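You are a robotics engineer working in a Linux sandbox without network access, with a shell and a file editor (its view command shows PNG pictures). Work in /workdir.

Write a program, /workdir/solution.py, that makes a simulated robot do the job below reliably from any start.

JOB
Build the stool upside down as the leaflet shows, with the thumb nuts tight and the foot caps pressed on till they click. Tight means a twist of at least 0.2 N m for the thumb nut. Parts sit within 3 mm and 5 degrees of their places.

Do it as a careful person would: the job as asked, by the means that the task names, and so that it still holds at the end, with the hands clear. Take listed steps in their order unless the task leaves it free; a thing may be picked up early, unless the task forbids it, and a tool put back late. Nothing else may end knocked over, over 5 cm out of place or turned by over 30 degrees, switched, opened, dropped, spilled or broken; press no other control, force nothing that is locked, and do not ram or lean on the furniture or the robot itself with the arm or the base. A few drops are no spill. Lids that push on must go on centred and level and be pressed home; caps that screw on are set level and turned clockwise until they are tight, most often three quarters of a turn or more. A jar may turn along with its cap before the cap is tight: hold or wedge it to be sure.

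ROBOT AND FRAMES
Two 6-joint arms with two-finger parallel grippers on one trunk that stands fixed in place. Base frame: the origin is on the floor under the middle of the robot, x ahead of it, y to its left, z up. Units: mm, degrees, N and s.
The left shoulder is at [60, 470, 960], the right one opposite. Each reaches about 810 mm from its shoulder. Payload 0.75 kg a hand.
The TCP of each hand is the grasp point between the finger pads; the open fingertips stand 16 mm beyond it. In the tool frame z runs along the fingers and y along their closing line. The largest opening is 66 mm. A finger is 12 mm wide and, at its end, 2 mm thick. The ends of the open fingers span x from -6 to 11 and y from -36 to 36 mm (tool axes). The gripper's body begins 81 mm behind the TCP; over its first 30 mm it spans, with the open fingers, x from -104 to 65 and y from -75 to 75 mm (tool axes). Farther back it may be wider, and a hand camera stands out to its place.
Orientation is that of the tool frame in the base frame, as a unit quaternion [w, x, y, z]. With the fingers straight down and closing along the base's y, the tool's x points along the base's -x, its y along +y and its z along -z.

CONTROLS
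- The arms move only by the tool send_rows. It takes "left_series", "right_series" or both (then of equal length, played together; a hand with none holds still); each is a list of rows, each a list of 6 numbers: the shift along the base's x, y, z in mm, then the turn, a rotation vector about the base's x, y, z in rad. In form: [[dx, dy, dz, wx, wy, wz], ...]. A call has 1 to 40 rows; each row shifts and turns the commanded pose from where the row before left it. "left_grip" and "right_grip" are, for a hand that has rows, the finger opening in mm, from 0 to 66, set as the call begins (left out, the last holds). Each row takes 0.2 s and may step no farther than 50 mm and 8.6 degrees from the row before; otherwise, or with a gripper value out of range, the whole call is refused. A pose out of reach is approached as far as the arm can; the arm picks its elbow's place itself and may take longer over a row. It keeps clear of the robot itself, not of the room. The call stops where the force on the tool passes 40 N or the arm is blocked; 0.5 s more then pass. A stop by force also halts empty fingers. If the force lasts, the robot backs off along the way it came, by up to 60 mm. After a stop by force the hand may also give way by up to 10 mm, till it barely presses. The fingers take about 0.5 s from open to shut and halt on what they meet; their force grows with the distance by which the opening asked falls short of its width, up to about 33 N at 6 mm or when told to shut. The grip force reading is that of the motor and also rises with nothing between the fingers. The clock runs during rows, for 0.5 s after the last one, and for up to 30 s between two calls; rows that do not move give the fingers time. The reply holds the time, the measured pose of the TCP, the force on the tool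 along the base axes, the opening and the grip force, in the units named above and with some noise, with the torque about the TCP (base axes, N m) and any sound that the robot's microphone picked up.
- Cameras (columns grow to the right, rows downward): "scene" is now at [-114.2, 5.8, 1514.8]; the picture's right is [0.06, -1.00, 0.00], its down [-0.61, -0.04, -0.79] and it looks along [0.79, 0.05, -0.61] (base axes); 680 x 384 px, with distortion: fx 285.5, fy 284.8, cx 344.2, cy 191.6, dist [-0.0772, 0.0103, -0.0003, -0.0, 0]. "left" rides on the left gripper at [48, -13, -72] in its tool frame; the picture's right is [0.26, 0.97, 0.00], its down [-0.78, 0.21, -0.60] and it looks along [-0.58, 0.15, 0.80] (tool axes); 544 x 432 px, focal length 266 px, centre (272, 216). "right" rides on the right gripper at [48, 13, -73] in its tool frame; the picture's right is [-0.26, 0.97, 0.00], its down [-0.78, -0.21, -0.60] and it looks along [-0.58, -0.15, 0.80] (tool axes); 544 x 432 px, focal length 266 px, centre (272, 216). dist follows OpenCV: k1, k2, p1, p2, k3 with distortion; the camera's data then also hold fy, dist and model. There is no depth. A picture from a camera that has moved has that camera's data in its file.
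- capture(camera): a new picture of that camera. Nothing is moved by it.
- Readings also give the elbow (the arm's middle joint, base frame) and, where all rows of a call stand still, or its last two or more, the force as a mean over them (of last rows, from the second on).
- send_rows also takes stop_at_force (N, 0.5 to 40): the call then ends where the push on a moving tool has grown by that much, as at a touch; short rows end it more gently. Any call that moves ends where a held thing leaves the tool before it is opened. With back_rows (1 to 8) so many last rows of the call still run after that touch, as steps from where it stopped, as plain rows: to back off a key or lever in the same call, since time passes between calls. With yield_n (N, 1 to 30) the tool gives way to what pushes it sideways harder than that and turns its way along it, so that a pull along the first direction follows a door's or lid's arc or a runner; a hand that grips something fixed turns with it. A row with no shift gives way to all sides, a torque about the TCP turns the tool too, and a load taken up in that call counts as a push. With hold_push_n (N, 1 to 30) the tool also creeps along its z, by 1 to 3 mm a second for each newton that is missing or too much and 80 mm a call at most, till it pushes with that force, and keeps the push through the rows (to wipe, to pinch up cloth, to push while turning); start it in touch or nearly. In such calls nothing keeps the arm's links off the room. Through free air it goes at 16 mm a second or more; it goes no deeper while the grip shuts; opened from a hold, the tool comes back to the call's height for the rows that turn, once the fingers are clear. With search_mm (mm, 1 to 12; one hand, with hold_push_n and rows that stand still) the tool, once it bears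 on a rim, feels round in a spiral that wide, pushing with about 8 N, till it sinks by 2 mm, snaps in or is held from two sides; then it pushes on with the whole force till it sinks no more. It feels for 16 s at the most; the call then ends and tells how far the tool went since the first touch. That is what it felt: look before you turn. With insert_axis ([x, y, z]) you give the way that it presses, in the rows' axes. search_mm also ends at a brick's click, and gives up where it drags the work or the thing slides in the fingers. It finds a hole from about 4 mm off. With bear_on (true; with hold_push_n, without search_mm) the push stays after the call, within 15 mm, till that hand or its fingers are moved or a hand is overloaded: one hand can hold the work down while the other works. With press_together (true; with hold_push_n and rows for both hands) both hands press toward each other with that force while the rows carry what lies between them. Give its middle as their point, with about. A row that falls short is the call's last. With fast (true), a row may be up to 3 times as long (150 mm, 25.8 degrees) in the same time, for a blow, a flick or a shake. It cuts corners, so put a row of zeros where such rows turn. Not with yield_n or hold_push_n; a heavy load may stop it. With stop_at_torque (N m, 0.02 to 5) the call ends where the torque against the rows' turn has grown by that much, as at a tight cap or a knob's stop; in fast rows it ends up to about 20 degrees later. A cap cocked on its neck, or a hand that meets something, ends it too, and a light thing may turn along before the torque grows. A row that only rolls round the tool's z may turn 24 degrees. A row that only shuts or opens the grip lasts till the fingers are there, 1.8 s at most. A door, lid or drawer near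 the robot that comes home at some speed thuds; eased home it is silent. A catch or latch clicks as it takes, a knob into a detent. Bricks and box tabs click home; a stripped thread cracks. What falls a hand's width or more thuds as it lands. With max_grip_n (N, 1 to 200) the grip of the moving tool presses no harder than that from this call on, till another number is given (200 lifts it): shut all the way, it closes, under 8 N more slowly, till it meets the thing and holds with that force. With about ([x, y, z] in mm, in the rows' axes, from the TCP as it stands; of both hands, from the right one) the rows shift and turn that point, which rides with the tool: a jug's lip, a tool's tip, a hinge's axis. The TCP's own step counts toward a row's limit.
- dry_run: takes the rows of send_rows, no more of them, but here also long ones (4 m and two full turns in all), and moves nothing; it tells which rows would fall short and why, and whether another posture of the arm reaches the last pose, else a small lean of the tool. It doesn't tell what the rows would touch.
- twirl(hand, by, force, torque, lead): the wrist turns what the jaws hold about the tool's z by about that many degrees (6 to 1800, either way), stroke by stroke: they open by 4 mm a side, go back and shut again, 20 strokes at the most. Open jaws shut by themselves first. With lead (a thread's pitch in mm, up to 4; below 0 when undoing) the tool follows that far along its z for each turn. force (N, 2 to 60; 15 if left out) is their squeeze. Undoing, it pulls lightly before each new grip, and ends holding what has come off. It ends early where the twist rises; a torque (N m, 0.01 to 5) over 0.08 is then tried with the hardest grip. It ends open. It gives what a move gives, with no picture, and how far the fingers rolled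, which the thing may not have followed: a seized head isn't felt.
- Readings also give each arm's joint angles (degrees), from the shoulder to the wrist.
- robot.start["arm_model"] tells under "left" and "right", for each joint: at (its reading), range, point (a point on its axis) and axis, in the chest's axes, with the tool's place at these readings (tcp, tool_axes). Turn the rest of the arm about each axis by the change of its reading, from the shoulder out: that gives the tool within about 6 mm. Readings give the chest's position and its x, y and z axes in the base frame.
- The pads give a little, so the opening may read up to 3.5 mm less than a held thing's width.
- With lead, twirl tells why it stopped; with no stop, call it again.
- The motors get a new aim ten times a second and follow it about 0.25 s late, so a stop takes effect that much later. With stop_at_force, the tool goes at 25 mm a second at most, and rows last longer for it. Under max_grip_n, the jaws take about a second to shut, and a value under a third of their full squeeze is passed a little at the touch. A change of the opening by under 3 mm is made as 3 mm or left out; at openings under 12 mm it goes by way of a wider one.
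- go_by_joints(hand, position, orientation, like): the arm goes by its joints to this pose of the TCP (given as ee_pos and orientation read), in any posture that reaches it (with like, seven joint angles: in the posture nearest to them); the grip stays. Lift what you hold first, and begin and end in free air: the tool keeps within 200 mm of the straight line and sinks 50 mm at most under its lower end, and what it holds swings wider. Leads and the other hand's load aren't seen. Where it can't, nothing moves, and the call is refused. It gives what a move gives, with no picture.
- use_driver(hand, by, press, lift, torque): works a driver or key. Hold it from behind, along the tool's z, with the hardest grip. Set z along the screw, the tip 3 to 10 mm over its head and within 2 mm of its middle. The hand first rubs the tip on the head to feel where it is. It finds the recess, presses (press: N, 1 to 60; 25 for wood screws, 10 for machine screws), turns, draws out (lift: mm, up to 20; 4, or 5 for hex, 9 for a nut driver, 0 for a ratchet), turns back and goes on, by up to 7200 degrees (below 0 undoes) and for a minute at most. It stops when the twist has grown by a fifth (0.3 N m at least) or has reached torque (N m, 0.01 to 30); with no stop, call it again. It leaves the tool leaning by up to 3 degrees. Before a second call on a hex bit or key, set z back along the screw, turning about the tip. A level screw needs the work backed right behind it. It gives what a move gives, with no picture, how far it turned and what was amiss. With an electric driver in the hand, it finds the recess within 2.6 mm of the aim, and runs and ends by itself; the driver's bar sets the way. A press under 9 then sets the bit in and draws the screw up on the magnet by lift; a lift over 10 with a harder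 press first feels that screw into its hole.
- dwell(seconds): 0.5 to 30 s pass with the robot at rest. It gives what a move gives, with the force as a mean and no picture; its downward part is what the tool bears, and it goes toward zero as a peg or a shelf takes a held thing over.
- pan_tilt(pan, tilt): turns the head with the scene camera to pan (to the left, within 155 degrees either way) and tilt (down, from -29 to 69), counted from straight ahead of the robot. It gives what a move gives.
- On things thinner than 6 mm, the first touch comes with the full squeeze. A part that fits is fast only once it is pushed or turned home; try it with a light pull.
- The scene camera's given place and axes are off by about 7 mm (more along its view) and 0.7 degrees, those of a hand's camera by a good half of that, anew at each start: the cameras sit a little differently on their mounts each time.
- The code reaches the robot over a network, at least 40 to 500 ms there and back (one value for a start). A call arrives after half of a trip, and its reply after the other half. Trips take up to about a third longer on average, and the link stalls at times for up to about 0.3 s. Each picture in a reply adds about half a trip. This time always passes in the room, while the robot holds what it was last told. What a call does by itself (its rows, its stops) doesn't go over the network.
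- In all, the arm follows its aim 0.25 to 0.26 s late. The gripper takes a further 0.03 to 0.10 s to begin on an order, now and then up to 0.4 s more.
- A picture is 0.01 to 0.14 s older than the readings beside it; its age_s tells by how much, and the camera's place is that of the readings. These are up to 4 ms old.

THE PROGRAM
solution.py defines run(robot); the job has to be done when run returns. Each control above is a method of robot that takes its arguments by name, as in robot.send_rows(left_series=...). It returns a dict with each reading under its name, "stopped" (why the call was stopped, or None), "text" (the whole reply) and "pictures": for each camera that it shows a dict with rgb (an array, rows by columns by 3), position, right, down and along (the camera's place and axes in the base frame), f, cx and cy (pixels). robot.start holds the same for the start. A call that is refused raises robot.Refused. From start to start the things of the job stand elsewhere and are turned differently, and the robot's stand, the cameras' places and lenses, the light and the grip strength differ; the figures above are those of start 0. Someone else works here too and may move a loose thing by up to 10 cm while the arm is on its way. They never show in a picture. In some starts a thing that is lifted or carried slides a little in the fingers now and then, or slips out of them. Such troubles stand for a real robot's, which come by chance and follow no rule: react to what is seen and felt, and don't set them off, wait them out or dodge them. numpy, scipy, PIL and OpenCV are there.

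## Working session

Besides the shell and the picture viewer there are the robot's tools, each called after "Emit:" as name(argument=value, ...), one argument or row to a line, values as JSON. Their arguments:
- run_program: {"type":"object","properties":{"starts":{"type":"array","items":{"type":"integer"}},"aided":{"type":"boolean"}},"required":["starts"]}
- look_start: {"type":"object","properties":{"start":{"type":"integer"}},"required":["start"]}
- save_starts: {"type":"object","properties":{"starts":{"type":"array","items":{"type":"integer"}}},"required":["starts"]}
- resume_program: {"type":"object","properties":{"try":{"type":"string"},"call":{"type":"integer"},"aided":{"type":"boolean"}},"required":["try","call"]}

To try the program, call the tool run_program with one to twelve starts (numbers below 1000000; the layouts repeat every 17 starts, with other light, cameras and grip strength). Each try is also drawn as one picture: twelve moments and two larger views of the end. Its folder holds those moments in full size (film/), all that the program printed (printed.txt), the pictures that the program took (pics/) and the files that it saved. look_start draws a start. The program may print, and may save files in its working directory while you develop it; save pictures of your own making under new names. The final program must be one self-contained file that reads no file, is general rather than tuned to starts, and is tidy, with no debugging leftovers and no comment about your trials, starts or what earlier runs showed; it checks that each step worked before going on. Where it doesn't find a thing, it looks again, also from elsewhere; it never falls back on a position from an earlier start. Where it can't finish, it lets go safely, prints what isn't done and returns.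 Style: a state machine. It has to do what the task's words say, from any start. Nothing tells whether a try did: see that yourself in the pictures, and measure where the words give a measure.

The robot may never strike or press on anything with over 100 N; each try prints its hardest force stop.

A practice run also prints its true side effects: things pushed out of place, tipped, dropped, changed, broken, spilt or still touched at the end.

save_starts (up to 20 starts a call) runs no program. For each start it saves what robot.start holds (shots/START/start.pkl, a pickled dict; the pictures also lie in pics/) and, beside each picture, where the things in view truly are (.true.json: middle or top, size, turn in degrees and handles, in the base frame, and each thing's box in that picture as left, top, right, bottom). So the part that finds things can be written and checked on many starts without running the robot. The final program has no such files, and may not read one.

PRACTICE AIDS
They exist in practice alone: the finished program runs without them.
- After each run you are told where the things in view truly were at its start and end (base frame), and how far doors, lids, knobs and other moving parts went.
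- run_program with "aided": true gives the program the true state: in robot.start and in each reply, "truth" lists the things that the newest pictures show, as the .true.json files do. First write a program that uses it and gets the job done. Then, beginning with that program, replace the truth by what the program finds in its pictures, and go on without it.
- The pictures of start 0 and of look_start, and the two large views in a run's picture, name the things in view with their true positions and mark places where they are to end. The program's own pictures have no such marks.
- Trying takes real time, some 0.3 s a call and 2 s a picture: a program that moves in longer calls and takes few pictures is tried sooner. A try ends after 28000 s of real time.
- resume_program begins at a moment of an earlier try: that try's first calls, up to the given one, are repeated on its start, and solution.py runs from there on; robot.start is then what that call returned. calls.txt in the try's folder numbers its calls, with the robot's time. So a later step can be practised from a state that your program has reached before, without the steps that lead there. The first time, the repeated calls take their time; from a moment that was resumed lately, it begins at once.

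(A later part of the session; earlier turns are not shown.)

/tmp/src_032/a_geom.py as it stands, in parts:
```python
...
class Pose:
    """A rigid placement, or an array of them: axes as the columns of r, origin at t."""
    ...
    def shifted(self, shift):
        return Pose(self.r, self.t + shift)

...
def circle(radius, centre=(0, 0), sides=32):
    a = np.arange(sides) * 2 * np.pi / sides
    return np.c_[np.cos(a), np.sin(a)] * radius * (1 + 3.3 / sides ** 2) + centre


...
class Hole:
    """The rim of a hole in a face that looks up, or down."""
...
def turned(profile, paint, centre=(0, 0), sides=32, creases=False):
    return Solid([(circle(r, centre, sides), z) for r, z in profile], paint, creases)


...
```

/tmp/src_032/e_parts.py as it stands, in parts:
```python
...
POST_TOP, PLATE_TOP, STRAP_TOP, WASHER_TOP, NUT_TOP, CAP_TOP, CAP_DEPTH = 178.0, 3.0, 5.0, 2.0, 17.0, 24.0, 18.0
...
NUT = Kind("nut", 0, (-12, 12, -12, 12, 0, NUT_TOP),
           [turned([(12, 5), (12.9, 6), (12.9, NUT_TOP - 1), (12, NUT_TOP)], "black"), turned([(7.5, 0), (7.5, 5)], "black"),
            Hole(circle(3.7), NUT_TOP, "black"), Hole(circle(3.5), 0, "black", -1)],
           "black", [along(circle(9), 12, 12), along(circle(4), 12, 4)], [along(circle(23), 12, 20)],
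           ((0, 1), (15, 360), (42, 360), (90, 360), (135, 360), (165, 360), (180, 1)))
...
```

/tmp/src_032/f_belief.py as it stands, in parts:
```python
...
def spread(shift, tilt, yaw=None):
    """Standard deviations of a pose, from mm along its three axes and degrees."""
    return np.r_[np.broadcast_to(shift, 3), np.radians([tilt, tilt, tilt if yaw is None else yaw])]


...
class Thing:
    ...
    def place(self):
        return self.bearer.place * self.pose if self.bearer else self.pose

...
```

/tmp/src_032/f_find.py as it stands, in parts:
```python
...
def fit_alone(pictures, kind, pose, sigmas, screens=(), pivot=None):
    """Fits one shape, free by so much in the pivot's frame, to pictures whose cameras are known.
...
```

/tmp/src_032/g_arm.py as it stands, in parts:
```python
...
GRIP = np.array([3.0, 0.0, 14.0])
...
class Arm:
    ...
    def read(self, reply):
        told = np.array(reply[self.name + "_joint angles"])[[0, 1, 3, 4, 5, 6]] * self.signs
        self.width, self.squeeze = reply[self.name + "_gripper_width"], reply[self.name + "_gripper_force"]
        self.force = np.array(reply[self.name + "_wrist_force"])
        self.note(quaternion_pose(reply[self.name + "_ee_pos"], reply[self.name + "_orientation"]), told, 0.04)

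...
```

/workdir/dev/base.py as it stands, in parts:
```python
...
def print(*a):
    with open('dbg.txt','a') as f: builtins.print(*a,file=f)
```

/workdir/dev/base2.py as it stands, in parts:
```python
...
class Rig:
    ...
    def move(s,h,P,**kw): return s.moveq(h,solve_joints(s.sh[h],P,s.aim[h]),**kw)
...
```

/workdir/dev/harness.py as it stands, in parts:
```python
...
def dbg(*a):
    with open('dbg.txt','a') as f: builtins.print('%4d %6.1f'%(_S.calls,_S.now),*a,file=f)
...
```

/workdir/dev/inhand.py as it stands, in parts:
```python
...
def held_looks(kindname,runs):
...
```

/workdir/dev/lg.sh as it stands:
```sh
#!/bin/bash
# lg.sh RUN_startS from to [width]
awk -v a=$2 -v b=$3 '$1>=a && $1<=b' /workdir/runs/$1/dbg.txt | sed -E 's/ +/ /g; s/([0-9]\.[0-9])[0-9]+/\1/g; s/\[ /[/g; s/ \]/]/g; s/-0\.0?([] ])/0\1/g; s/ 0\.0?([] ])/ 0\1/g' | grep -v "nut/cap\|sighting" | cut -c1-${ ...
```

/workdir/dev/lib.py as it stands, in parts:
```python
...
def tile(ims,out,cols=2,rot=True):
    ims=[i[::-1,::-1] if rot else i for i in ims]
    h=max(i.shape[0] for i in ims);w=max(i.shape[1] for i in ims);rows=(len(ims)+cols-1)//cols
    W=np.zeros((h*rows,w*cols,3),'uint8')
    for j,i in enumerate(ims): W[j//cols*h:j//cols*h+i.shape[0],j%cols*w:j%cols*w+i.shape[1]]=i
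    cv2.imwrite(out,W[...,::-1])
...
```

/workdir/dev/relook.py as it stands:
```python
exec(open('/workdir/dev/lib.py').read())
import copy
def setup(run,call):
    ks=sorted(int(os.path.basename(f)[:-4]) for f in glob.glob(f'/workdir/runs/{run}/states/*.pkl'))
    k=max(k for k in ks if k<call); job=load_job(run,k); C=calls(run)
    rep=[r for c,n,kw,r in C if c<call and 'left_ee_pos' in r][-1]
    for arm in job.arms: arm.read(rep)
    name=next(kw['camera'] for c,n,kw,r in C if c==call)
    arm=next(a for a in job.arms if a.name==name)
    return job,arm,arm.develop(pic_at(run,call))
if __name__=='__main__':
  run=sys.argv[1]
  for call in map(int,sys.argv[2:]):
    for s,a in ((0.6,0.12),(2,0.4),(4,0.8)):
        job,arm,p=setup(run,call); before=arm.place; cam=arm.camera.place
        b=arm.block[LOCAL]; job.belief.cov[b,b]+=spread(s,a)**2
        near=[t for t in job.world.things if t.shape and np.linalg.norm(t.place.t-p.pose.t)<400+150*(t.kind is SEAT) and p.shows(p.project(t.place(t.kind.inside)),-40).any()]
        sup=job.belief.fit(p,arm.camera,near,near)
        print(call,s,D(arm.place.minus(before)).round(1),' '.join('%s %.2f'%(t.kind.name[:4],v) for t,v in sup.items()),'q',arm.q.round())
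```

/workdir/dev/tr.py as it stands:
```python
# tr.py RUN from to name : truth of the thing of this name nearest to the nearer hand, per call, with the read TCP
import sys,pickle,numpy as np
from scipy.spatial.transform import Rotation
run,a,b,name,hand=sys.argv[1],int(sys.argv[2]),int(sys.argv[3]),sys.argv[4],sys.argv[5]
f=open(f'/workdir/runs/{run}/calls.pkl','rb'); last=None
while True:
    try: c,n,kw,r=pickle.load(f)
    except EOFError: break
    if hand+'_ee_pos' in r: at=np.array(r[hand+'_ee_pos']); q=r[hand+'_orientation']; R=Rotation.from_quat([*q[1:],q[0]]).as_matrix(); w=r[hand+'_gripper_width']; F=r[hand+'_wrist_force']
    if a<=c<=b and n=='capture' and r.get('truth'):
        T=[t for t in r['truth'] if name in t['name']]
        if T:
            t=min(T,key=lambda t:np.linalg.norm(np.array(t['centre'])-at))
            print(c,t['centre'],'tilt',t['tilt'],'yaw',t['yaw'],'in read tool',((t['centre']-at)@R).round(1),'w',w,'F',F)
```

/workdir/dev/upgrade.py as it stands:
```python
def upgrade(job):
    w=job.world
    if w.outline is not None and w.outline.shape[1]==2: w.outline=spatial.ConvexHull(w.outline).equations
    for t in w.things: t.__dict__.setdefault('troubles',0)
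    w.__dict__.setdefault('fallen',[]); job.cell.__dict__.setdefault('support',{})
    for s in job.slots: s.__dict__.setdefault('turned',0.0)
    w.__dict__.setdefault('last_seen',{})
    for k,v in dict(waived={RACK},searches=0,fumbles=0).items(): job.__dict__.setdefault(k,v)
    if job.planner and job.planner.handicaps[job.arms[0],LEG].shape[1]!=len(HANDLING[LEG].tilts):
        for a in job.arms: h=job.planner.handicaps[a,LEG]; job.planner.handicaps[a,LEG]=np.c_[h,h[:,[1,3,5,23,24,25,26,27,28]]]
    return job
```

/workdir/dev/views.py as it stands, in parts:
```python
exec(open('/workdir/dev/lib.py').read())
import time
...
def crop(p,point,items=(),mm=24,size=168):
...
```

```bash
cd /workdir; python3 dev/tr.py 032_start4 1210 1217 washer right | cut -c1-80; python3 dev/tr.py 032_start4 1208 1245 nut right | cut -c1-100| head -6; cat dev/ov.py | head -30; python3 dev/ov.py 3 032_start4:1200 032_start4:1213 032_start4:1217
```

```text
1210 [473.0, -123.0, 771.0] tilt 0 yaw 75.0 in read tool [11.3  0.2 59.7] w 24.6
1212 [473.0, -123.0, 771.0] tilt 0 yaw 75.0 in read tool [10.1  1.3 42.8] w 24.6
1213 [473.0, -123.0, 771.0] tilt 0 yaw 75.0 in read tool [10.1  1.3 42.8] w 24.6
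1217 [473.0, -123.0, 771.0] tilt 0 yaw 75.0 in read tool [ 9.4  2.3 34.1] w 24.6
1208 [613.0, -473.0, 783.0] tilt 0 yaw -151.0 in read tool [ 5.6 -0.6 16.2] w 24.6 F [-0.5, 0.6, -3.
1210 [469.0, -121.0, 815.0] tilt 1 yaw -64.0 in read tool [11.1  1.  15.5] w 24.6 F [-4.5, -4.6, 0.7
1212 [472.0, -122.0, 798.0] tilt 1 yaw -64.0 in read tool [10.4  0.6 15.8] w 24.6 F [-3.8, -4.1, -0.
1213 [472.0, -122.0, 798.0] tilt 1 yaw -64.0 in read tool [10.4  0.6 15.8] w 24.6 F [-3.8, -4.1, -0.
1217 [473.0, -124.0, 789.0] tilt 1 yaw -64.0 in read tool [11.2  1.1 16.2] w 24.6 F [-3.8, -3.0, 0.6
1223 [474.0, -120.0, 806.0] tilt 0 yaw -64.0 in read tool [10.5  1.  15.9] w 24.6 F [-0.9, 0.1, -2.3
# ov.py cols RUN:CALL ... : montage of overlays -> /tmp/m.png
import sys
from PIL import Image
cols=int(sys.argv[1]); ims=[]
for a in sys.argv[2:]:
    r,k=a.split(':')[:2]; im=Image.open(f'/workdir/runs/{r}/looks/{int(k):04d}.jpg')
    if len(a.split(':'))>2:
        x,y,h=map(int,a.split(':')[2].split(',')); im=im.crop((2*x-2*h,2*y-2*h,2*x+2*h,2*y+2*h))
    ims.append(im.rotate(180))
w,h=ims[0].size; m=Image.new('RGB',(cols*w,-(-len(ims)//cols)*h))
for i,im in enumerate(ims): m.paste(im,((i%cols)*w,(i//cols)*h))
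m.thumbnail((1400,1400)); m.save('/tmp/m.png')
```

View /tmp/m.png

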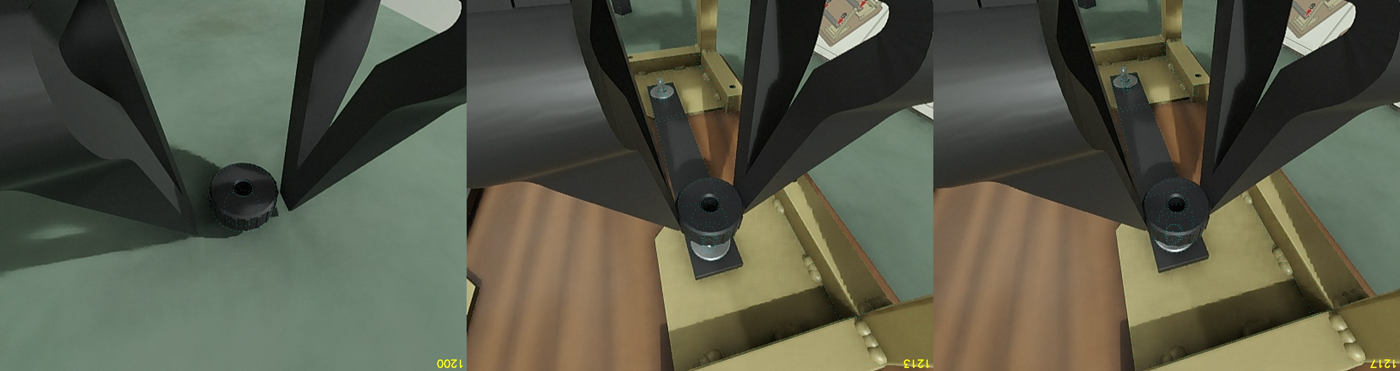

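```bash
cd /workdir; for d in runs/027_* runs/032_*; do echo -n "$d: "; awk '/PICK [a-z]/{k=$4} k=="nut" && / down /{gsub(/[\[\]]/," "); printf "%.1f ", $6} END{print ""}' $d/dbg.txt; done; echo; for d in runs/027_* runs/032_*; do echo -n "$d: "; awk '/PICK [a-z]/{k=$4} k=="washer" && / down /{gsub(/[\[\]]/," "); printf "%.1f ", $6} END{print ""}' $d/dbg.txt; done; cat dev/inhand.py
```

```text
runs/027_start1: 
runs/027_start10: 
runs/027_start2: 
runs/027_start4: 
runs/027_start5: 
runs/027_start6: 
runs/027_start7: 
runs/027_start8: 
runs/032_start1: 
runs/032_start11: 
runs/032_start2: 7.1 5.6 5.1 6.9 1.6 1.1 1.4 3.5 3.1 
runs/032_start3: 5.0 5.1 7.1 6.8 
runs/032_start4: 3.4 2.8 1.8 2.6 
runs/032_start5: 5.0 6.5 7.1 4.1 6.5 6.9 
runs/032_start8: 
runs/032_start9: 4.5 5.7 7.1 6.8 

runs/027_start1: 
runs/027_start10: 
runs/027_start2: 
runs/027_start4: 
runs/027_start5: 
runs/027_start6: 
runs/027_start7: 
runs/027_start8: 
runs/032_start1: 
runs/032_start11: 2.6 3.1 4.7 
runs/032_start2: 3.6 3.0 4.5 3.2 
runs/032_start3: 1.1 2.8 3.8 2.2 
runs/032_start4: 0.6 9.0 4.9 4.0 5.2 
runs/032_start5: 3.4 2.6 4.1 4.1 
runs/032_start8: 3.4 3.6 2.5 
runs/032_start9: 4.5 4.0 2.9 1.6 
# inhand.py KIND RUN... : first looks at held parts: support at the hand-over pose, outline thickening (mm)
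exec(open('/workdir/dev/relook.py').read().split("if __name__")[0])
import re
def held_looks(kindname,runs):
    for run in runs:
        L=open(f'/workdir/runs/{run}/dbg.txt').read().splitlines()
        for l in L:
            if '=== FIT' in l:
                call=int(l.split()[0]); job=load_job(run,call); arm=job.move.arm
                if arm.held and arm.held.kind.name==kindname:
                    try: p=arm.develop(pic_at(run,call))
                    except Exception as e: continue
                    yield run,call,job,arm,p
if __name__=='__main__':
  for run,call,job,arm,p in held_looks(sys.argv[1],sys.argv[2:]):
    t=arm.held; nominal=arm.place*job.move.grasp.inv
    place,s,c=fit_alone([p],t.kind,nominal,spread((1,1,0.01),0.01),(),arm.place*Pose(None,GRIP))
    e=Edges(p,t.kind.shape,place,3,(),2.); m=e.misfit(p,place); k=p.f/np.linalg.norm(place.t-p.pose.t)
    o=e.outline&(e.weight>.2)
    print(run[4:],call,arm.name[0],'tilt %2.0f'%(180-job.move.grasp.lean),'sup %.2f'%s,'too wide by %.2f +- %.2f mm'%(np.median(m[o])/k,np.std(m[o])/k),'n',o.sum(),e.expected,'shift',((place.t-nominal.t)@arm.place.r).round(1),'believed',D(t.pose.minus(job.move.grasp.inv)).round(1))
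```

```bash
cd /workdir; cat > /tmp/n1.py <<'EOF'
exec(open('/workdir/dev/inhand.py').read().split("if __name__")[0])
exec(open('/workdir/dev/views.py').read().split("if __name__")[0].replace("exec(open('/workdir/dev/lib.py').read())",""))
ims=[]
for run,call,job,arm,p in held_looks('nut',['032_start2','032_start4','032_start5','032_start9','032_start3']):
    t=arm.held; c=t.place(t.kind.middle)
    im=np.hstack([crop(p,c,[],19,340),crop(p,c,[(t.kind,t.place)],19,340)])
    cv2.putText(im,'%s %d'%(run[9:],call),(2,14),0,.5,(255,255,0),1); ims.append(im)
tile(ims[::3][:6],'/tmp/m.png',2,False)
EOF
python3 /tmp/n1.py; cat dev/lib.py | head -60
```

```text
import glob,pickle,json,os,sys
for _f in sorted(glob.glob('/workdir/src/[a-x]_*.py')): exec(compile(open(_f).read(),_f,'exec'))
exec(open("/workdir/dev/models.py").read())
np.set_printoptions(precision=2,suppress=True,linewidth=200)
def q2R(q): return Rotation.from_quat([q[1],q[2],q[3],q[0]]).as_matrix()
def crude_block(p):
    m=(p.paint['finger']>0.5).astype('uint8'); m=cv2.morphologyEx(m,cv2.MORPH_OPEN,np.ones((5,5)))
    n,l,st,_=cv2.connectedComponentsWithStats(m)
    p.blocked=cv2.dilate(np.isin(l,[i for i in range(1,n) if st[i,4]>9000]).astype('uint8'),np.ones((9,9)))
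def draw(p,items,k=2,cam=None):
    im=cv2.resize(p.rgb.astype('uint8'),None,fx=k,fy=k,interpolation=cv2.INTER_CUBIC)
    for e,pose in items:
        uv=p.project(pose(e.points),cam); r=e.misfit(p,pose,cam)
        for u,rr in zip(uv,r):
            x,y=((u+.5)*k).astype(int)
            if 0<=x<im.shape[1] and 0<=y<im.shape[0]: im[y,x]=(0,255,255) if abs(rr)<.7 else (255,0,255)
    return im
def tile(ims,out,cols=2,rot=True):
    ims=[i[::-1,::-1] if rot else i for i in ims]
    h=max(i.shape[0] for i in ims);w=max(i.shape[1] for i in ims);rows=(len(ims)+cols-1)//cols
    W=np.zeros((h*rows,w*cols,3),'uint8')
    for j,i in enumerate(ims): W[j//cols*h:j//cols*h+i.shape[0],j%cols*w:j%cols*w+i.shape[1]]=i
    cv2.imwrite(out,W[...,::-1])
def load_views(run):
    L=pickle.load(open(run+'/log.pkl','rb')); V=[]; last=L[0][1]
    for tag,r in L:
        if 'left_ee_pos' in r: last=r; ltag=tag
        if tag=='cap':
            for c,d in r['pictures'].items():
                if c!='scene': V.append((c,d,last,ltag))
    return L,V
def cam_fit(p,bodies,scheds=((30,12),(20,6),(10,3),(5,1.5),(3,.7),(3,.5)),sig=np.r_[15,15,15,.08,.08,.08]):
    P0=p.pose
    for reach,sc in scheds:
        E=[(Edges(p,[q for q in m if reach<12 or q.paint!='steel'],ps,reach,[b for b in bodies if b[0] is not m or b[1] is not ps]),ps) for m,ps in bodies]
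        base=p.pose; w=np.concatenate([e.weight for e,_ in E])**.5
        def res(x):
            c=base.nudged(x); r=np.concatenate([e.misfit(p,ps,c) for e,ps in E])/sc
            return np.r_[w*np.sign(r)*np.sqrt(np.log1p(r*r)),c.minus(P0)/sig]
        p.pose=base.nudged(optimize.least_squares(res,np.zeros(6),x_scale=[1,1,1,.005,.005,.005],max_nfev=12).x)
    return E
def zoom(p,items,centre,half=(45,35),k=8,found=True):
    x0,y0=(np.array(centre)-half).astype(int); w,h=2*half[0],2*half[1]
    A=np.array([[1/k,0,x0+.5/k-.5],[0,1/k,y0+.5/k-.5]])
    im=cv2.warpAffine(p.rgb,A,(w*k,h*k),flags=cv2.INTER_CUBIC|cv2.WARP_INVERSE_MAP); im=np.clip(255*(np.clip(im,0,255)/255)**.8,0,255).astype('uint8')
    T=lambda u:tuple(int(round(a)) for a in (u-(x0,y0)+.5)*k-.5)
    for e,pose in items:
        for u,m in zip(p.project(pose(e.points)),e.pixels):
            if abs(u-centre).max()<400:
                if found: cv2.circle(im,T(m),1,(255,0,255),-1)
                cv2.circle(im,T(u),1,(0,255,255),-1)
    return im
def calls(run):
    out=[]; f=open(f'/workdir/runs/{run}/calls.pkl','rb')
    while True:
        try: out.append(pickle.load(f))
        except EOFError: return out
def pics_of(run):
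    return [(kw['camera'],r['pictures'][kw['camera']]) for _,n,kw,r in calls(run) if n=='capture']
def paintmap(p):Traceback (most recent call last):
  File "/tmp/n1.py", line 1, in <module>
    exec(open('/workdir/dev/inhand.py').read().split("if __name__")[0])
    ~~~~^^^^^^^^^^^^^^^^^^^^^^^^^^^^^^^^^^^^^^^^^^^^^^^^^^^^^^^^^^^^^^^
  File "<string>", line 2
    exec(open('/workdir/dev/relook.py').read().split("
                                                     ^
SyntaxError: unterminated string literal (detected at line 2)
```

View /tmp/m.png

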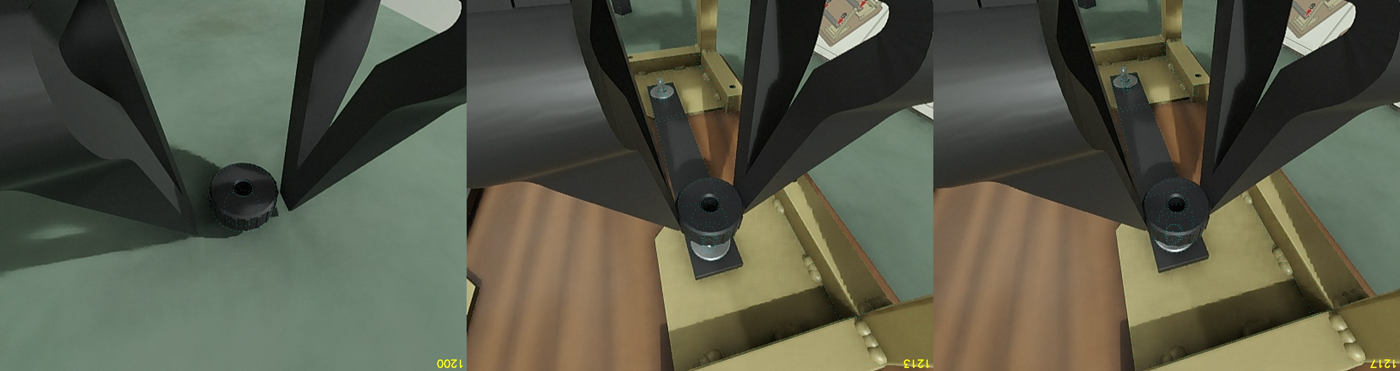

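```bash
cd /workdir; cat > dev/all.py <<'EOF'
# common dev imports
__name__='lib'
for _m in ('inhand','views'):
    exec(open(f'/workdir/dev/{_m}.py').read().replace("exec(open('/workdir/dev/lib.py').read())","") if _m=='views' else open(f'/workdir/dev/{_m}.py').read())
EOF
sed -i '1,2d' /tmp/n1.py; sed -i "1i exec(open('/workdir/dev/all.py').read())" /tmp/n1.py; python3 /tmp/n1.py
```

```text
(no output)
```

View /tmp/m.png

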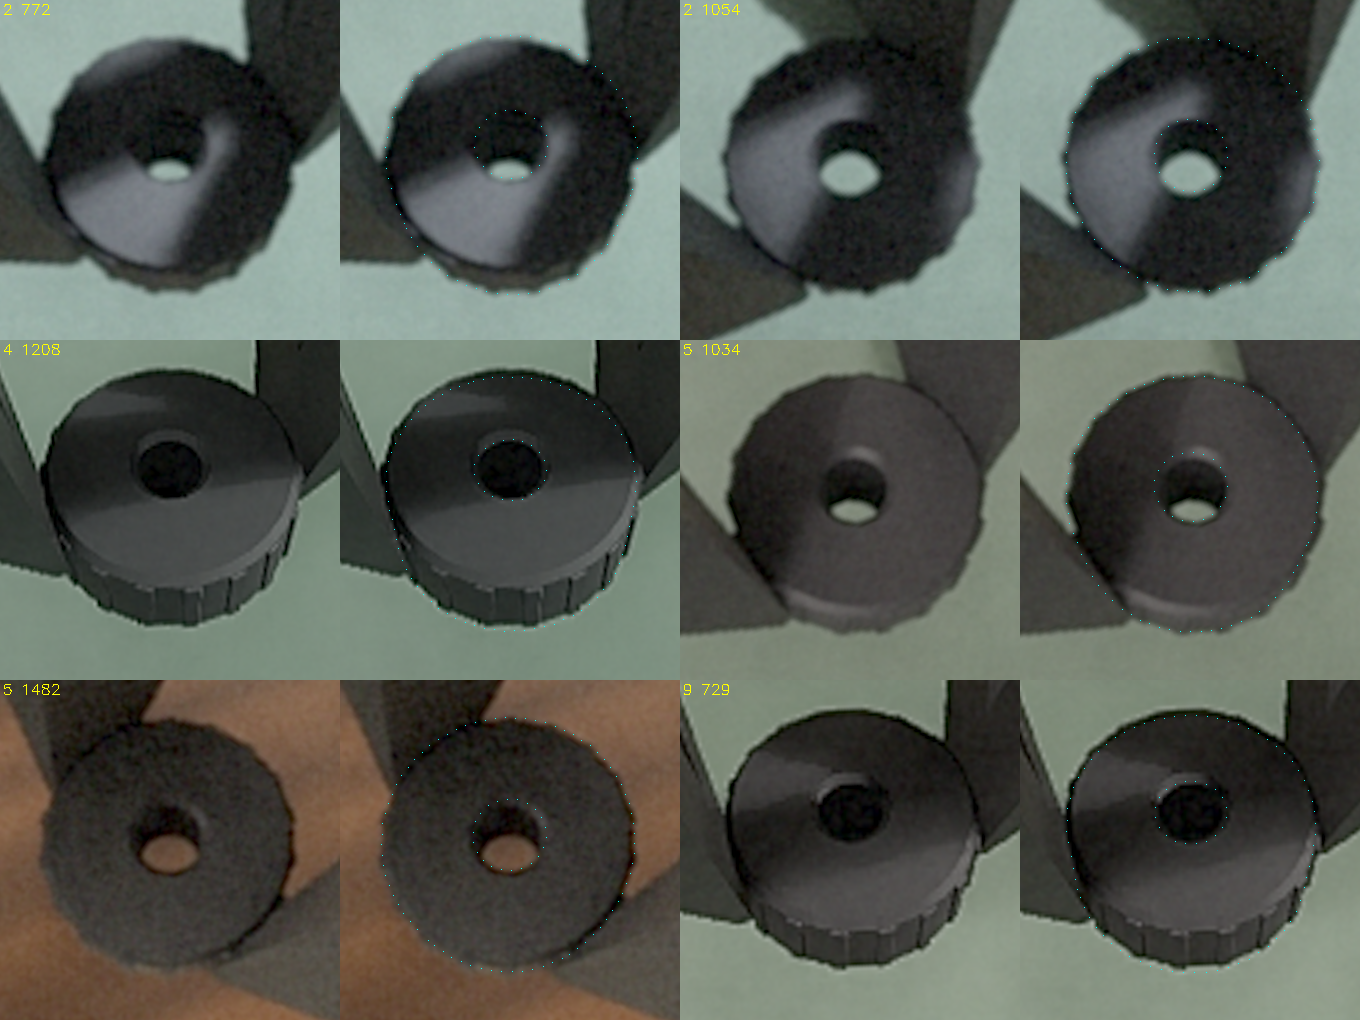

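```bash
cd /workdir; cat > /tmp/n2.py <<'EOF'
exec(open('/workdir/dev/all.py').read())
data=[]
for run in ['032_start2','032_start4','032_start5','032_start9','032_start3']:
    L=open(f'/workdir/runs/{run}/dbg.txt').read().splitlines()
    for r,call,job,arm,p in held_looks('nut',[run]):
        g=[l for l in L if 'gripped nut' in l and call-6<int(l.split()[0])<call]
        if not g: continue
        v=np.array(re.findall(r'-?\d+\.?\d*',g[-1].split('[')[1]),float)
        # nominal pose: planned grasp, less the residual
        nominal=(arm.place*job.move.grasp.inv).shifted(-v[:3]); loc=arm.place.inv*nominal; loc=loc.shifted(-Y*loc((0,0,11))[1])
        p.rgb=p.rgb.astype('uint8')
        data.append((run,call,p,arm.place*loc,arm.place))
print(len(data))
def model(R,top,c,h,hz,hb):
    return [turned([(R-.7,5),(R,5+c),(R,NUT_TOP-c),(top,NUT_TOP)],"black"),turned([(7.5,0),(7.5,5)],"black"),Hole(circle(h),NUT_TOP-hz,"black"),Hole(circle(hb),0,"black",-1)]
def test(*a):
    NUT.shape=model(*a); out=[]
    for run,call,p,nom,tool in data:
        place,s,c=fit_alone([p],NUT,nom,spread((2,0.3,2),1.5),(),tool*Pose(None,GRIP))
        out.append((s,c,*((place((0,0,11))-nom((0,0,11)))@tool.r),place.lean-nom.lean))
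    out=np.array(out); print(a,out.mean(0).round(2),out.std(0)[2:].round(2),'min',out[:,0].min().round(2))
test(12.9,12,1,3.7,0,3.5)
for R in (12.75,12.6):
  for top,c in ((11.7,.8),(12,.8),(11.5,1)):
    for h,hz in ((3.7,0),(3.2,.7)): test(R,top,c,h,hz,3.2)
EOF
python3 /tmp/n2.py
```

```text
23
(12.9, 12, 1, 3.7, 0, 3.5) [ 0.6   0.31 -0.26 -0.04  0.57  0.63] [0.78 0.22 1.12 0.57] min 0.31
(12.75, 11.7, 0.8, 3.7, 0, 3.2) [ 0.6   0.31 -0.22 -0.05  0.46  0.71] [0.75 0.21 1.07 0.62] min 0.28
(12.75, 11.7, 0.8, 3.2, 0.7, 3.2) [ 0.49  0.28 -0.32 -0.05  0.56  0.42] [0.78 0.23 1.13 0.42] min 0.11
(12.75, 12, 0.8, 3.7, 0, 3.2) [ 0.61  0.31 -0.21 -0.05  0.46  0.67] [0.74 0.21 1.07 0.57] min 0.28
(12.75, 12, 0.8, 3.2, 0.7, 3.2) [ 0.49  0.28 -0.33 -0.05  0.59  0.39] [0.79 0.23 1.12 0.41] min 0.11
(12.75, 11.5, 1, 3.7, 0, 3.2) [ 0.61  0.32 -0.15 -0.05  0.25  0.61] [0.77 0.2  1.09 0.65] min 0.31
(12.75, 11.5, 1, 3.2, 0.7, 3.2) [ 0.5   0.28 -0.37 -0.03  0.58  0.37] [0.76 0.22 1.15 0.44] min 0.11
(12.6, 11.7, 0.8, 3.7, 0, 3.2) [ 0.62  0.32 -0.08 -0.03  0.17  0.57] [0.74 0.21 1.13 0.57] min 0.3
(12.6, 11.7, 0.8, 3.2, 0.7, 3.2) [ 0.51  0.28 -0.25 -0.02  0.41  0.42] [0.74 0.21 1.08 0.52] min 0.15
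(12.6, 12, 0.8, 3.7, 0, 3.2) [ 0.62  0.32 -0.07 -0.02  0.19  0.56] [0.74 0.21 1.11 0.52] min 0.3
(12.6, 12, 0.8, 3.2, 0.7, 3.2) [ 0.51  0.29 -0.23 -0.02  0.41  0.41] [0.75 0.21 1.07 0.52] min 0.15
(12.6, 11.5, 1, 3.7, 0, 3.2) [ 0.62  0.32 -0.05 -0.04  0.04  0.56] [0.76 0.21 1.12 0.62] min 0.31
(12.6, 11.5, 1, 3.2, 0.7, 3.2) [ 0.53  0.29 -0.3  -0.05  0.33  0.4 ] [0.79 0.21 1.2  0.49] min 0.15
```

```bash
cd /workdir; sed -i '/^test(12.9/,$d' /tmp/n2.py; cat >> /tmp/n2.py <<'EOF'
NUT.shape=model(12.65,11.6,1,3.7,0,3.2)
for run,call,p,nom,tool in data:
    o=[]
    for sg in (2,6):
        place,s,c=fit_alone([p],NUT,nom,spread((sg,0.3,sg),1.5),(),tool*Pose(None,GRIP))
        o+=[round(s,2),((place((0,0,11))-nom((0,0,11)))@tool.r).round(1)]
    L=[l for l in open(f'/workdir/runs/{run}/dbg.txt') if ' down [' in l and call<int(l.split()[0])<call+30]
    print(run[9:],call,*o,'tilt %.0f'%(180-(nom.inv*tool).lean),L[0].split('down')[1].strip() if L else '')
EOF
python3 /tmp/n2.py
```

```text
23
2 772 0.3 [ 0.3  0.1 -0.9] 0.33 [ 0.5  0.1 -1.2] tilt 10 [0.48 0.2  7.11] 3.4
2 816 0.6 [ 0.  -0.1 -0.9] 0.59 [ 0.2 -0.  -1.3] tilt 10 [ 0.09 -0.12  5.63] 1.3
2 951 0.46 [-0.2 -0.2  2.9] 0.52 [-1.  -0.3  4.1] tilt 0 [-0.32 -0.75  5.09] 2.2
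2 1054 0.41 [ 0.5 -0.3  0.1] 0.4 [ 0.4 -0.3  0.3] tilt 20 [0.21 0.74 6.89] 0.3
2 1174 0.45 [0.3 0.3 1.5] 0.44 [0.5 0.3 1. ] tilt 5 
2 1195 0.51 [ 1.6  0.3 -0.7] 0.48 [ 1.9  0.2 -1.3] tilt 5 [ 0.53 -0.4   1.57] 0.7
4 1208 0.53 [-0.3 -0.2 -0.2] 0.56 [-0.2 -0.2 -0.3] tilt 0 [-0.23  0.52  3.44] 0.4
5 529 0.75 [-1.2 -0.2  1.9] 0.74 [-1.5 -0.3  2.5] tilt 0 [1.09 0.71 5.04] 2.5
5 673 0.78 [0.  0.2 0.8] 0.8 [-0.   0.2  0.8] tilt 15 [1.23 0.79 6.53] 1.6
5 1034 0.63 [ 0.8  0.1 -0.5] 0.61 [ 0.8  0.2 -0.5] tilt 15 [0.9  0.94 7.08] 8.1
5 1115 0.56 [ 0.1 -0.2 -0.8] 0.56 [ 0.6 -0.2 -1.5] tilt 0 [1.04 0.22 4.12] 0.6
5 1219 0.79 [ 0.5 -0.  -1. ] 0.8 [ 0.8 -0.  -1.4] tilt 15 [1.75 0.65 6.51] 0.4
5 1482 0.94 [ 0.5 -0.  -1.5] 0.95 [ 0.6 -0.  -1.7] tilt 20 [ 0.13 -0.02  6.88] 0.7
9 587 0.86 [ 0.9 -0.2 -0.3] 0.79 [ 1.2 -0.1 -0.8] tilt 5 
9 619 0.76 [-1.2 -0.2 -0.3] 0.75 [-1.3 -0.2 -0.2] tilt 10 [1.42 0.05 4.52] 1.2
9 729 0.65 [-0.4 -0.1  1. ] 0.68 [-0.7 -0.1  1.5] tilt 0 [0.66 0.28 5.72] 2.7
9 833 0.73 [-0.6 -0.2  0.8] 0.68 [-1.3 -0.4  1.8] tilt 10 [-0.41  0.77  7.13] 1.3
9 954 0.77 [-0.4  0.4 -0.5] 0.76 [-0.4  0.5 -0.4] tilt 25 [-0.27  0.29  6.77] 0.8
3 353 0.61 [-1.4  0.1  0.8] 0.65 [-1.8  0.   1.3] tilt 0 [0.9  0.01 4.98] 2.1
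3 452 0.58 [ 0.  -0.2 -1. ] 0.56 [ 0.5 -0.2 -1.7] tilt 15 
3 666 0.73 [-0.4 -0.2 -0.2] 0.7 [-0.3 -0.2 -0.3] tilt 15 [0.75 0.23 5.12] 0.4
3 822 0.45 [-0.8 -0.3  0.8] 0.53 [-1.6 -0.5  2.1] tilt 20 [ 1.18 -0.71  7.13] 0.9
3 953 0.51 [-1.   0.2  2.2] 0.51 [-1.3  0.3  2.8] tilt 0 [ 1.32 -0.58  6.76] 1.3
```

```bash
cd /workdir; bash dev/lg.sh 032_start5 683 712 200 | grep -v "route\|in hand" | cut -c1-170; python3 dev/tr.py 032_start5 683 715 nut left | cut -c1-110;  grep -h "strokes " runs/032_*/dbg.txt | awk '{print $4,$7,$8}' | tr '\n' ';'
```

```text
 683 999.3 look r [0 0.1 0 0. 0 0] seat 1.0 leg 0.6 leg 0.6 stra 0.9 stra 0.3 nut 0.3 nut 0.4 | held 0.4 [0.0 0 0.1 0 0.2 0]
 683 999.3 entered [0.2 -0.1 6.4] 1.3
 683 999.3 lower [0.2 -0.1 0.4 0.3 -1.2 -0.2] pent [-0.3 0.2 0] F [3.1 2.6 3.8]
 684 1000.8 nudge [-0.2 0.1 -3.6 0 0. 0] by [0.3 1.2 -4.3] exp [-0.2 0 -3.6 -0.1 0.1 0] got [0.8 0.9 0.1 0.1 0.1 0]
 684 1000.8 lower [1.1 0.7 0.6 0.5 -1.1 -0.2] pent [0.2 2.0 -0.3] F [-0.8 -1. 4.9]
 685 1001.8 nudge [-1.1 -0.7 -3.5 0 0. 0] by [-1.1 -0.7 -0.9] exp [-1.2 -0.7 -3.4 -0.1 0.1 0] got [0.1 0.1 0 0 -0.1 0]
 685 1001.8 lower [1.2 0.8 0.5 0.6 -1.2 -0.2] pent [-0.4 1.5 -1.3] F [0.8 1.2 11.2]
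 686 1002.8 nudge [-1.2 -0.8 -2.4 0 0. 0] by [-0.6 -0.3 0.1] exp [-1.2 -0.8 -2.4 -0.1 0.1 0] got [0 0 0 0 -0.1 0]
 686 1002.8 lower [1.2 0.7 0.5 0.6 -1.4 -0.2] pent [-1.1 0.8 -2.0] F [2.1 2. 10.6]
 686 1002.8 down [1.2 0.7 6.5] 1.6
 689 1006.9 follow r 5 miss [0.0 -0.4 0.5 -0.1 -0.1 0.1] F [3.9 3.7 -1.1]
 689 1006.9 === CHECK cpu 72 03:47:42
 690 1006.9 look r [0.5 0.2 0.1 0 0 0] seat 0.9 wash 0.6 leg 0.6 leg 0.6 leg 0.7 leg 0.9 stra 0.9 stra 0.5 nut 0.5 wash 0.5 wash 0.5 nut 0.6
 690 1006.9 CHECK nut 0.6 [0.5 -0.1 6.0 0.3 -1.4 -0.1]
 690 1006.9 === CHOOSE cpu 73 03:47:43
 690 1006.9 === TIGHTEN cpu 73 03:47:43
 690 1006.9 strokes 6.9 right tilt 21 100
 691 1010.2 follow r 4 miss [0 0 0.4 0 -0.2 0.1] F [0. -0.7 1.2]
 692 1010.2 look r [0.0 0.3 -0.2 0 0 0] seat 0.8 leg 0.7 leg 0.7 leg 0.7 leg 0.6 stra 0.6 stra 0.7 nut 0.6 wash 0.6 nut 0.5
 693 1013.0 follow r 7 miss [0.0 0 0.0 0 -0.1 0.2] F [-2.5 -4.8 0.8]
 695 1014.6 look r [0.3 0.5 0.1 0 0 -0.1] seat 0.4 leg 0.6 stra 0.7 stra 0.4 nut 0.6
 696 1016.0 nudge [-1.3 -1.7 1.5 0 0. 0] by [-1.7 1.7 7.5] exp [-1.0 -1.4 1.1 -0.4 0.3 -0.2] got [1.0 0 2.7 -0.2 0.2 0]
 697 1017.1 nudge [-2.4 -1.6 -1.2 0.2 -0.2 0] by [-3.7 2.5 6.8] exp [-2.3 -1.6 -0.6 -0.6 0.4 -0.1] got [-4.8 1.2 -0.2 -0.5 0.3 0.1]
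 698 1018.1 nudge [2.4 -2.9 -0.9 0.7 -0.6 -0.2] by [4.4 -5.6 1.0] exp [2.2 -2.7 -1.1 -0.1 0.1 0] got [1.2 -5.2 -4.1 -0.4 0.4 -0.1]
 700 1020.9 STROKE 0 turned 54 twist 0 width 24.8 height 5.7 miss [0.4 1.8 -1.9]
 702 1024.7 STROKE 1 turned 53 twist 0 width 0 height 5.5 miss [0.7 -2.2 -0.4]
 704 1026.7 look r [0.1 0.7 -0.1 0.1 -0.1 -0.4] seat 1.0 leg 0.7 leg 0.6 stra 0.6 stra 0.4 nut 0.1 wash 0 nut 0.2
 705 1028.4 nudge [1.6 2.5 1.2 0 0. 0] by [0.8 1.2 -1.2] exp [1.7 2.3 1.2 0.3 -0.2 0] got [2.2 2.1 3.8 0.4 -0.1 0.1]
 706 1029.4 nudge [-0.6 0.4 -2.6 -0.4 0.1 -0.1] by [-1.3 -1.3 -4.2] exp [-0.3 0 -2.4 0.1 0 0.1] got [-1.0 -0.7 -3.6 0 0.1 0.1]
 708 1032.2 STROKE 2 turned 54 twist 0 width 0 height 5.2 miss [0.0 -3.1 -0.6]
 710 1034.2 look r [0.4 0.4 0 0.0 0 0] seat 0.7 leg 0.7 leg 0.6 stra 0.6 stra 0.3 nut 0 wash 0 nut 0.2
 711 1036.0 nudge [1.4 1.9 0.9 0 0. 0] by [0.5 1.1 -3.2] exp [1.4 1.8 1.0 0.3 -0.2 0] got [1.7 1.5 2.1 0.3 0 0.2]
 712 1037.0 nudge [-0.2 0.4 -1.2 -0.3 0 -0.2] by [-1.4 -0.9 -2.8] exp [-0.1 0.1 -1.2 0.1 0 0] got [-0.1 0 -2.7 0 -0.1 0.1]
683 [496.0, -19.0, 786.0] tilt 0 yaw 125.0 in read tool [   8.3 -648.3  270.5] w 32.5 F [0.0, 0.3, 0.0]
690 [496.0, -19.0, 786.0] tilt 0 yaw 125.0 in read tool [   8.3 -648.3  270.5] w 32.5 F [-0.3, 0.0, 0.2]
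692 [496.0, -19.0, 786.0] tilt 0 yaw 125.0 in read tool [   8.3 -648.3  270.5] w 32.5 F [0.9, -0.2, 0.6]
695 [496.0, -19.0, 786.0] tilt 0 yaw 125.0 in read tool [   8.3 -648.3  270.5] w 32.5 F [0.2, -1.3, -0.4]
704 [504.0, -52.0, 773.0] tilt 180 yaw -61.0 in read tool [  11.3 -682.2  283.3] w 32.5 F [0.6, 0.7, 0.4]
710 [504.0, -52.0, 773.0] tilt 180 yaw -61.0 in read tool [  11.3 -682.2  283.3] w 32.5 F [-0.6, 0.1, 0.0]
4.6 14 80;2.2 5 120;2.6 10 120;2.2 5 120;6.2 21 100;2.2 5 120;2.6 10 120;2.2 5 120;6.9 21 100;2.3 5 120;6.6 21 100;2.6 10 120;3.9 10 120;2.2 5 120;2.6 10 120;4.5 14 80;
```

```bash
cd /workdir; ls runs | grep -E "^01[45]"; sed -n 50,66p runs/015_start0/calls.txt | cut -c1-200; cp solution.py /tmp/sol_032.py; sed -n 1,40p dev/build.py
```

```text
014_start3
015_start3
"""python3 dev/build.py final | dev [script.py] : writes solution.py"""
import sys,glob,re
src=''.join(open(f).read() for f in sorted(glob.glob('/workdir/src/[a-z]_*.py')))
if sys.argv[1]=='final':
    src=''.join(l for l in src.splitlines(True) if not l.rstrip().endswith('#DBG'))
else:
    src+=open('/workdir/dev/harness.py').read()
    for f in sys.argv[2:]: src+='\n'+(open(f).read() if f.endswith('.py') else f)
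open('/workdir/solution.py','w').write(src); compile(src,'solution.py','exec'); print(len(src.splitlines()),'lines')sed: can't read runs/015_start0/calls.txt: No such file or directory
```

```bash
cd /workdir; sed -n 52,66p runs/015_start3/calls.txt | cut -c1-220; cat dev/harness.py | head -120
```

```text
52 67.0 s send_rows
53 67.1 s capture
54 75.4 s send_rows
55 75.6 s capture
56 77.5 s send_rows
57 77.6 s capture
58 78.9 s send_rows
59 79.0 s capture
60 79.5 s capture
61 122.5 s twirl
62 122.6 s capture
63 122.8 s capture
64 163.7 s twirl
65 163.8 s capture
66 164.0 s capture

# ---- development harness (not part of the final program)
import pickle, builtins, time, sys, types, os, traceback
np.set_printoptions(precision=2,suppress=True,linewidth=250)
RESUME=None; STOP_AT=None
class _S: calls=0; pics=0; now=0.; truth=[]; looks=0; cpu=0.
def dbg(*a):
    with open('dbg.txt','a') as f: builtins.print('%4d %6.1f'%(_S.calls,_S.now),*a,file=f)
def extra(r): return [l for l in r['text'].split('\n') if l and not l.startswith(('left_','right_','time','chest','head','stops so far')) and 'joints allow a turn' not in l]
def dbg_look(cell,p,near,support):
    os.makedirs('looks',exist_ok=True)
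    k=2; im=cv2.resize(np.clip(255*(p.rgb/255)**.75,0,255).astype('uint8'),None,fx=k,fy=k,interpolation=cv2.INTER_CUBIC)
    for t in cell.world.things:
        if not t.shape: continue
        pts=[]
        for part in t.shape:
            pts.append(Edges._sample(part,t.place.inv(p.pose.t),p.f/5.)[2])
        W=t.place(np.vstack(pts)); W=W[p.pose.inv(W)[:,2]>15]
        if not len(W): continue
        u=p.project(W); u=((u[p.shows(u)]+.5)*k).astype(int); s=support.get(t)
        im[u[:,1],u[:,0]]=(255,255,255) if s is None else (0,255,255) if s>.45 else (255,0,255)
    cv2.putText(im,str(_S.calls),(5,25),0,.8,(255,255,0),2)
    cv2.imwrite('looks/%04d.jpg'%_S.calls,im[...,::-1],[cv2.IMWRITE_JPEG_QUALITY,88])
class Tap:
    def __init__(s,robot):
        s._r=robot; s.start=robot.start; s.Refused=robot.Refused; pickle.dump(robot.start,open('start.pkl','wb'))
    def __getattr__(s,name):
        if name.startswith('_'): raise AttributeError(name)
        f=getattr(s._r,name)
        def call(**kw):
            try: r=f(**kw)
            except s.Refused as e: _S.calls+=1; dbg('    >> REFUSED',name,e); raise
            _S.calls+=1; _S.now=r.get('time',_S.now)
            if r.get('truth'): _S.truth=r['truth']
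            keep={k:v for k,v in r.items() if k!='pictures'}
            if name=='capture': keep['pictures']={c:{k:(cv2.imencode('.png',v)[1] if k=='rgb' and KEEP_PICS else None if k=='rgb' else v) for k,v in d.items()} for c,d in r['pictures'].items()}
            with open('calls.pkl','ab') as fh: pickle.dump((_S.calls,name,kw,keep),fh)
            if name not in('capture','dry_run') and extra(r): dbg('    >>',name,extra(r))
            return r
        return call
KEEP_PICS=False
class _P(pickle.Pickler):
    def persistent_id(s,o):
        if isinstance(o,Tap): return ('robot',)
        if isinstance(o,type) and globals().get(o.__name__) is o and not o.__module__.startswith(('scipy','numpy')): return ('g',o.__name__)
        if isinstance(o,enum.Enum): return ('e',type(o).__name__,o.name)
        if isinstance(o,Kind): return ('g',next(k for k,v in globals().items() if v is o))
def save_state(obj,tag=''):
    os.makedirs('states',exist_ok=True)
    obj.cell.picture=None
    with open('states/%d.pkl'%_S.calls,'wb') as f: _P(f).dump((_S.calls,_S.now,obj))
    dbg('===',tag,'cpu %.0f'%time.process_time(),time.strftime('%H:%M:%S'))
    if STOP_AT and STOP_AT(obj): obj.state=State.GIVE_UP; obj.give_up=lambda:State.GIVE_UP
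def save_views(job,thing,pictures,point):
    os.makedirs('views',exist_ok=True); job.cell.picture=None
    pics=[(p.rgb.astype('uint8'),p.f,p.centre,p.pose,p.cast,p.blocked) for p in pictures]
    with open('views/%d.pkl'%_S.calls,'wb') as f: _P(f).dump((job,thing,pics,point,_S.truth))
def load_state(path,robot):
    class U(pickle.Unpickler):
        def persistent_load(s,i): return robot if i[0]=='robot' else globals()[i[1]] if i[0]=='g' else globals()[i[1]][i[2]]
    _S.calls,_S.now,obj=U(open(path,'rb')).load(); return obj
def resume(robot):
    exec(open('/workdir/dev/upgrade.py').read(),globals())
    job=upgrade(load_state(RESUME,robot))
    if 'PATCH' in globals(): PATCH(job)
    job.run()
def D(t): return t*[1,1,1,57.3,57.3,57.3]
```

```bash
cd /workdir; cat > solution.py <<'EOF'
import numpy as np, math
def run(robot):
    r=robot.send_rows(left_series=[[0]*6]); 
    h='left' if abs(r['left_gripper_width']-25)<3 else 'right'
    log=open('dbg.txt','w')
    def go(rows,tag,**k):
        r=robot.send_rows(**{h+'_series':rows},**k)
        c=robot.capture(camera=h)
        t=min((t for t in c['truth'] if 'nut' in t['name']),key=lambda t:np.linalg.norm(np.array(t['centre'])-r[h+'_ee_pos']))
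        print(tag,t['centre'],t['tilt'],t['yaw'],'tcp',r[h+'_ee_pos'],'F',r[h+'_wrist_force'],r[h+'_gripper_width'],r['stopped'],file=log,flush=True)
    go([[0]*6],'start')
    for a in (8,12,20,30,50):
        go([[0,0,-2,0,0,0]]*3+[[0]*6],'down')
        n=int(a/8)+1
        go([[0,0,0,0,0,-math.radians(a)/n]]*n+[[0]*6],'turn %d'%a)
        go([[0,0,4,0,0,0]]*4+[[0]*6],'up')
        go([[0,0,4,0,0,0]]*1+[[0]*6],'up')
        go([[0,0,-3,0,0,0]]*5+[[0]*6],'back')
EOF
```

```text
(no output)
```

Emit:
resume_program(
  try="015_start3",
  call=60,
  aided=true,
)

```text
start 3: the program ran to its end; ended at 124 s after 53 calls; force stops 0; side effects: st nut2 is still touched; picture: runs/033_start3/film.png
truly, at the start (base frame, mm): stool seat middle [430.0, 37.0, 761.0], turned -87.0 degrees; tie strap middle [382.0, 334.0, 756.0], turned -89.0 degrees; tie strap middle [436.0, 335.0, 756.0], turned -89.0 degrees; gold stool leg middle [522.0, 309.0, 829.0], turned 175.0 degrees; washer middle [390.0, -175.0, 759.0], turned -90.0 degrees; gold stool leg middle [681.0, 507.0, 829.0], turned -47.0 degrees; washer middle [390.0, -225.0, 759.0], turned -90.0 degrees; gold stool leg middle [641.0, -288.0, 829.0], turned -15.0 degrees; washer middle [390.0, -275.0, 759.0], turned -90.0 degrees; gold stool leg middle [490.0, -311.0, 829.0], turned 36.0 degrees; washer middle [390.0, -325.0, 759.0], turned -90.0 degrees; thumb nut middle [440.0, -426.0, 748.0], turned 72.0 degrees; foot cap middle [349.0, 544.0, 752.0], turned -31.0 degrees; thumb nut middle [451.0, -176.0, 748.0], turned -174.0 degrees; foot cap middle [460.0, 475.0, 752.0], turned 128.0 degrees; thumb nut middle [354.0, -388.0, 748.0], turned 109.0 degrees
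truly, at the end (base frame, mm): stool seat middle [429.0, 36.0, 761.0], turned -87.0 degrees; tie strap middle [382.0, 334.0, 756.0], turned -89.0 degrees; tie strap middle [436.0, 335.0, 756.0], turned -89.0 degrees; gold stool leg middle [522.0, 309.0, 829.0], turned 175.0 degrees; washer middle [390.0, -175.0, 759.0], turned -90.0 degrees; gold stool leg middle [681.0, 507.0, 829.0], turned -47.0 degrees; washer middle [363.0, -37.0, 763.0], turned -89.0 degrees; gold stool leg middle [641.0, -288.0, 829.0], turned -15.0 degrees; washer middle [390.0, -275.0, 759.0], turned -90.0 degrees; gold stool leg middle [490.0, -311.0, 829.0], turned 36.0 degrees; washer middle [390.0, -325.0, 759.0], turned -90.0 degrees; thumb nut middle [440.0, -426.0, 748.0], turned 72.0 degrees; foot cap middle [349.0, 544.0, 752.0], turned -31.0 degrees; thumb nut middle [451.0, -176.0, 748.0], turned -174.0 degrees; foot cap middle [460.0, 475.0, 752.0], turned 128.0 degrees; thumb nut middle [362.0, -37.0, 786.0], turned -1.0 degrees
```

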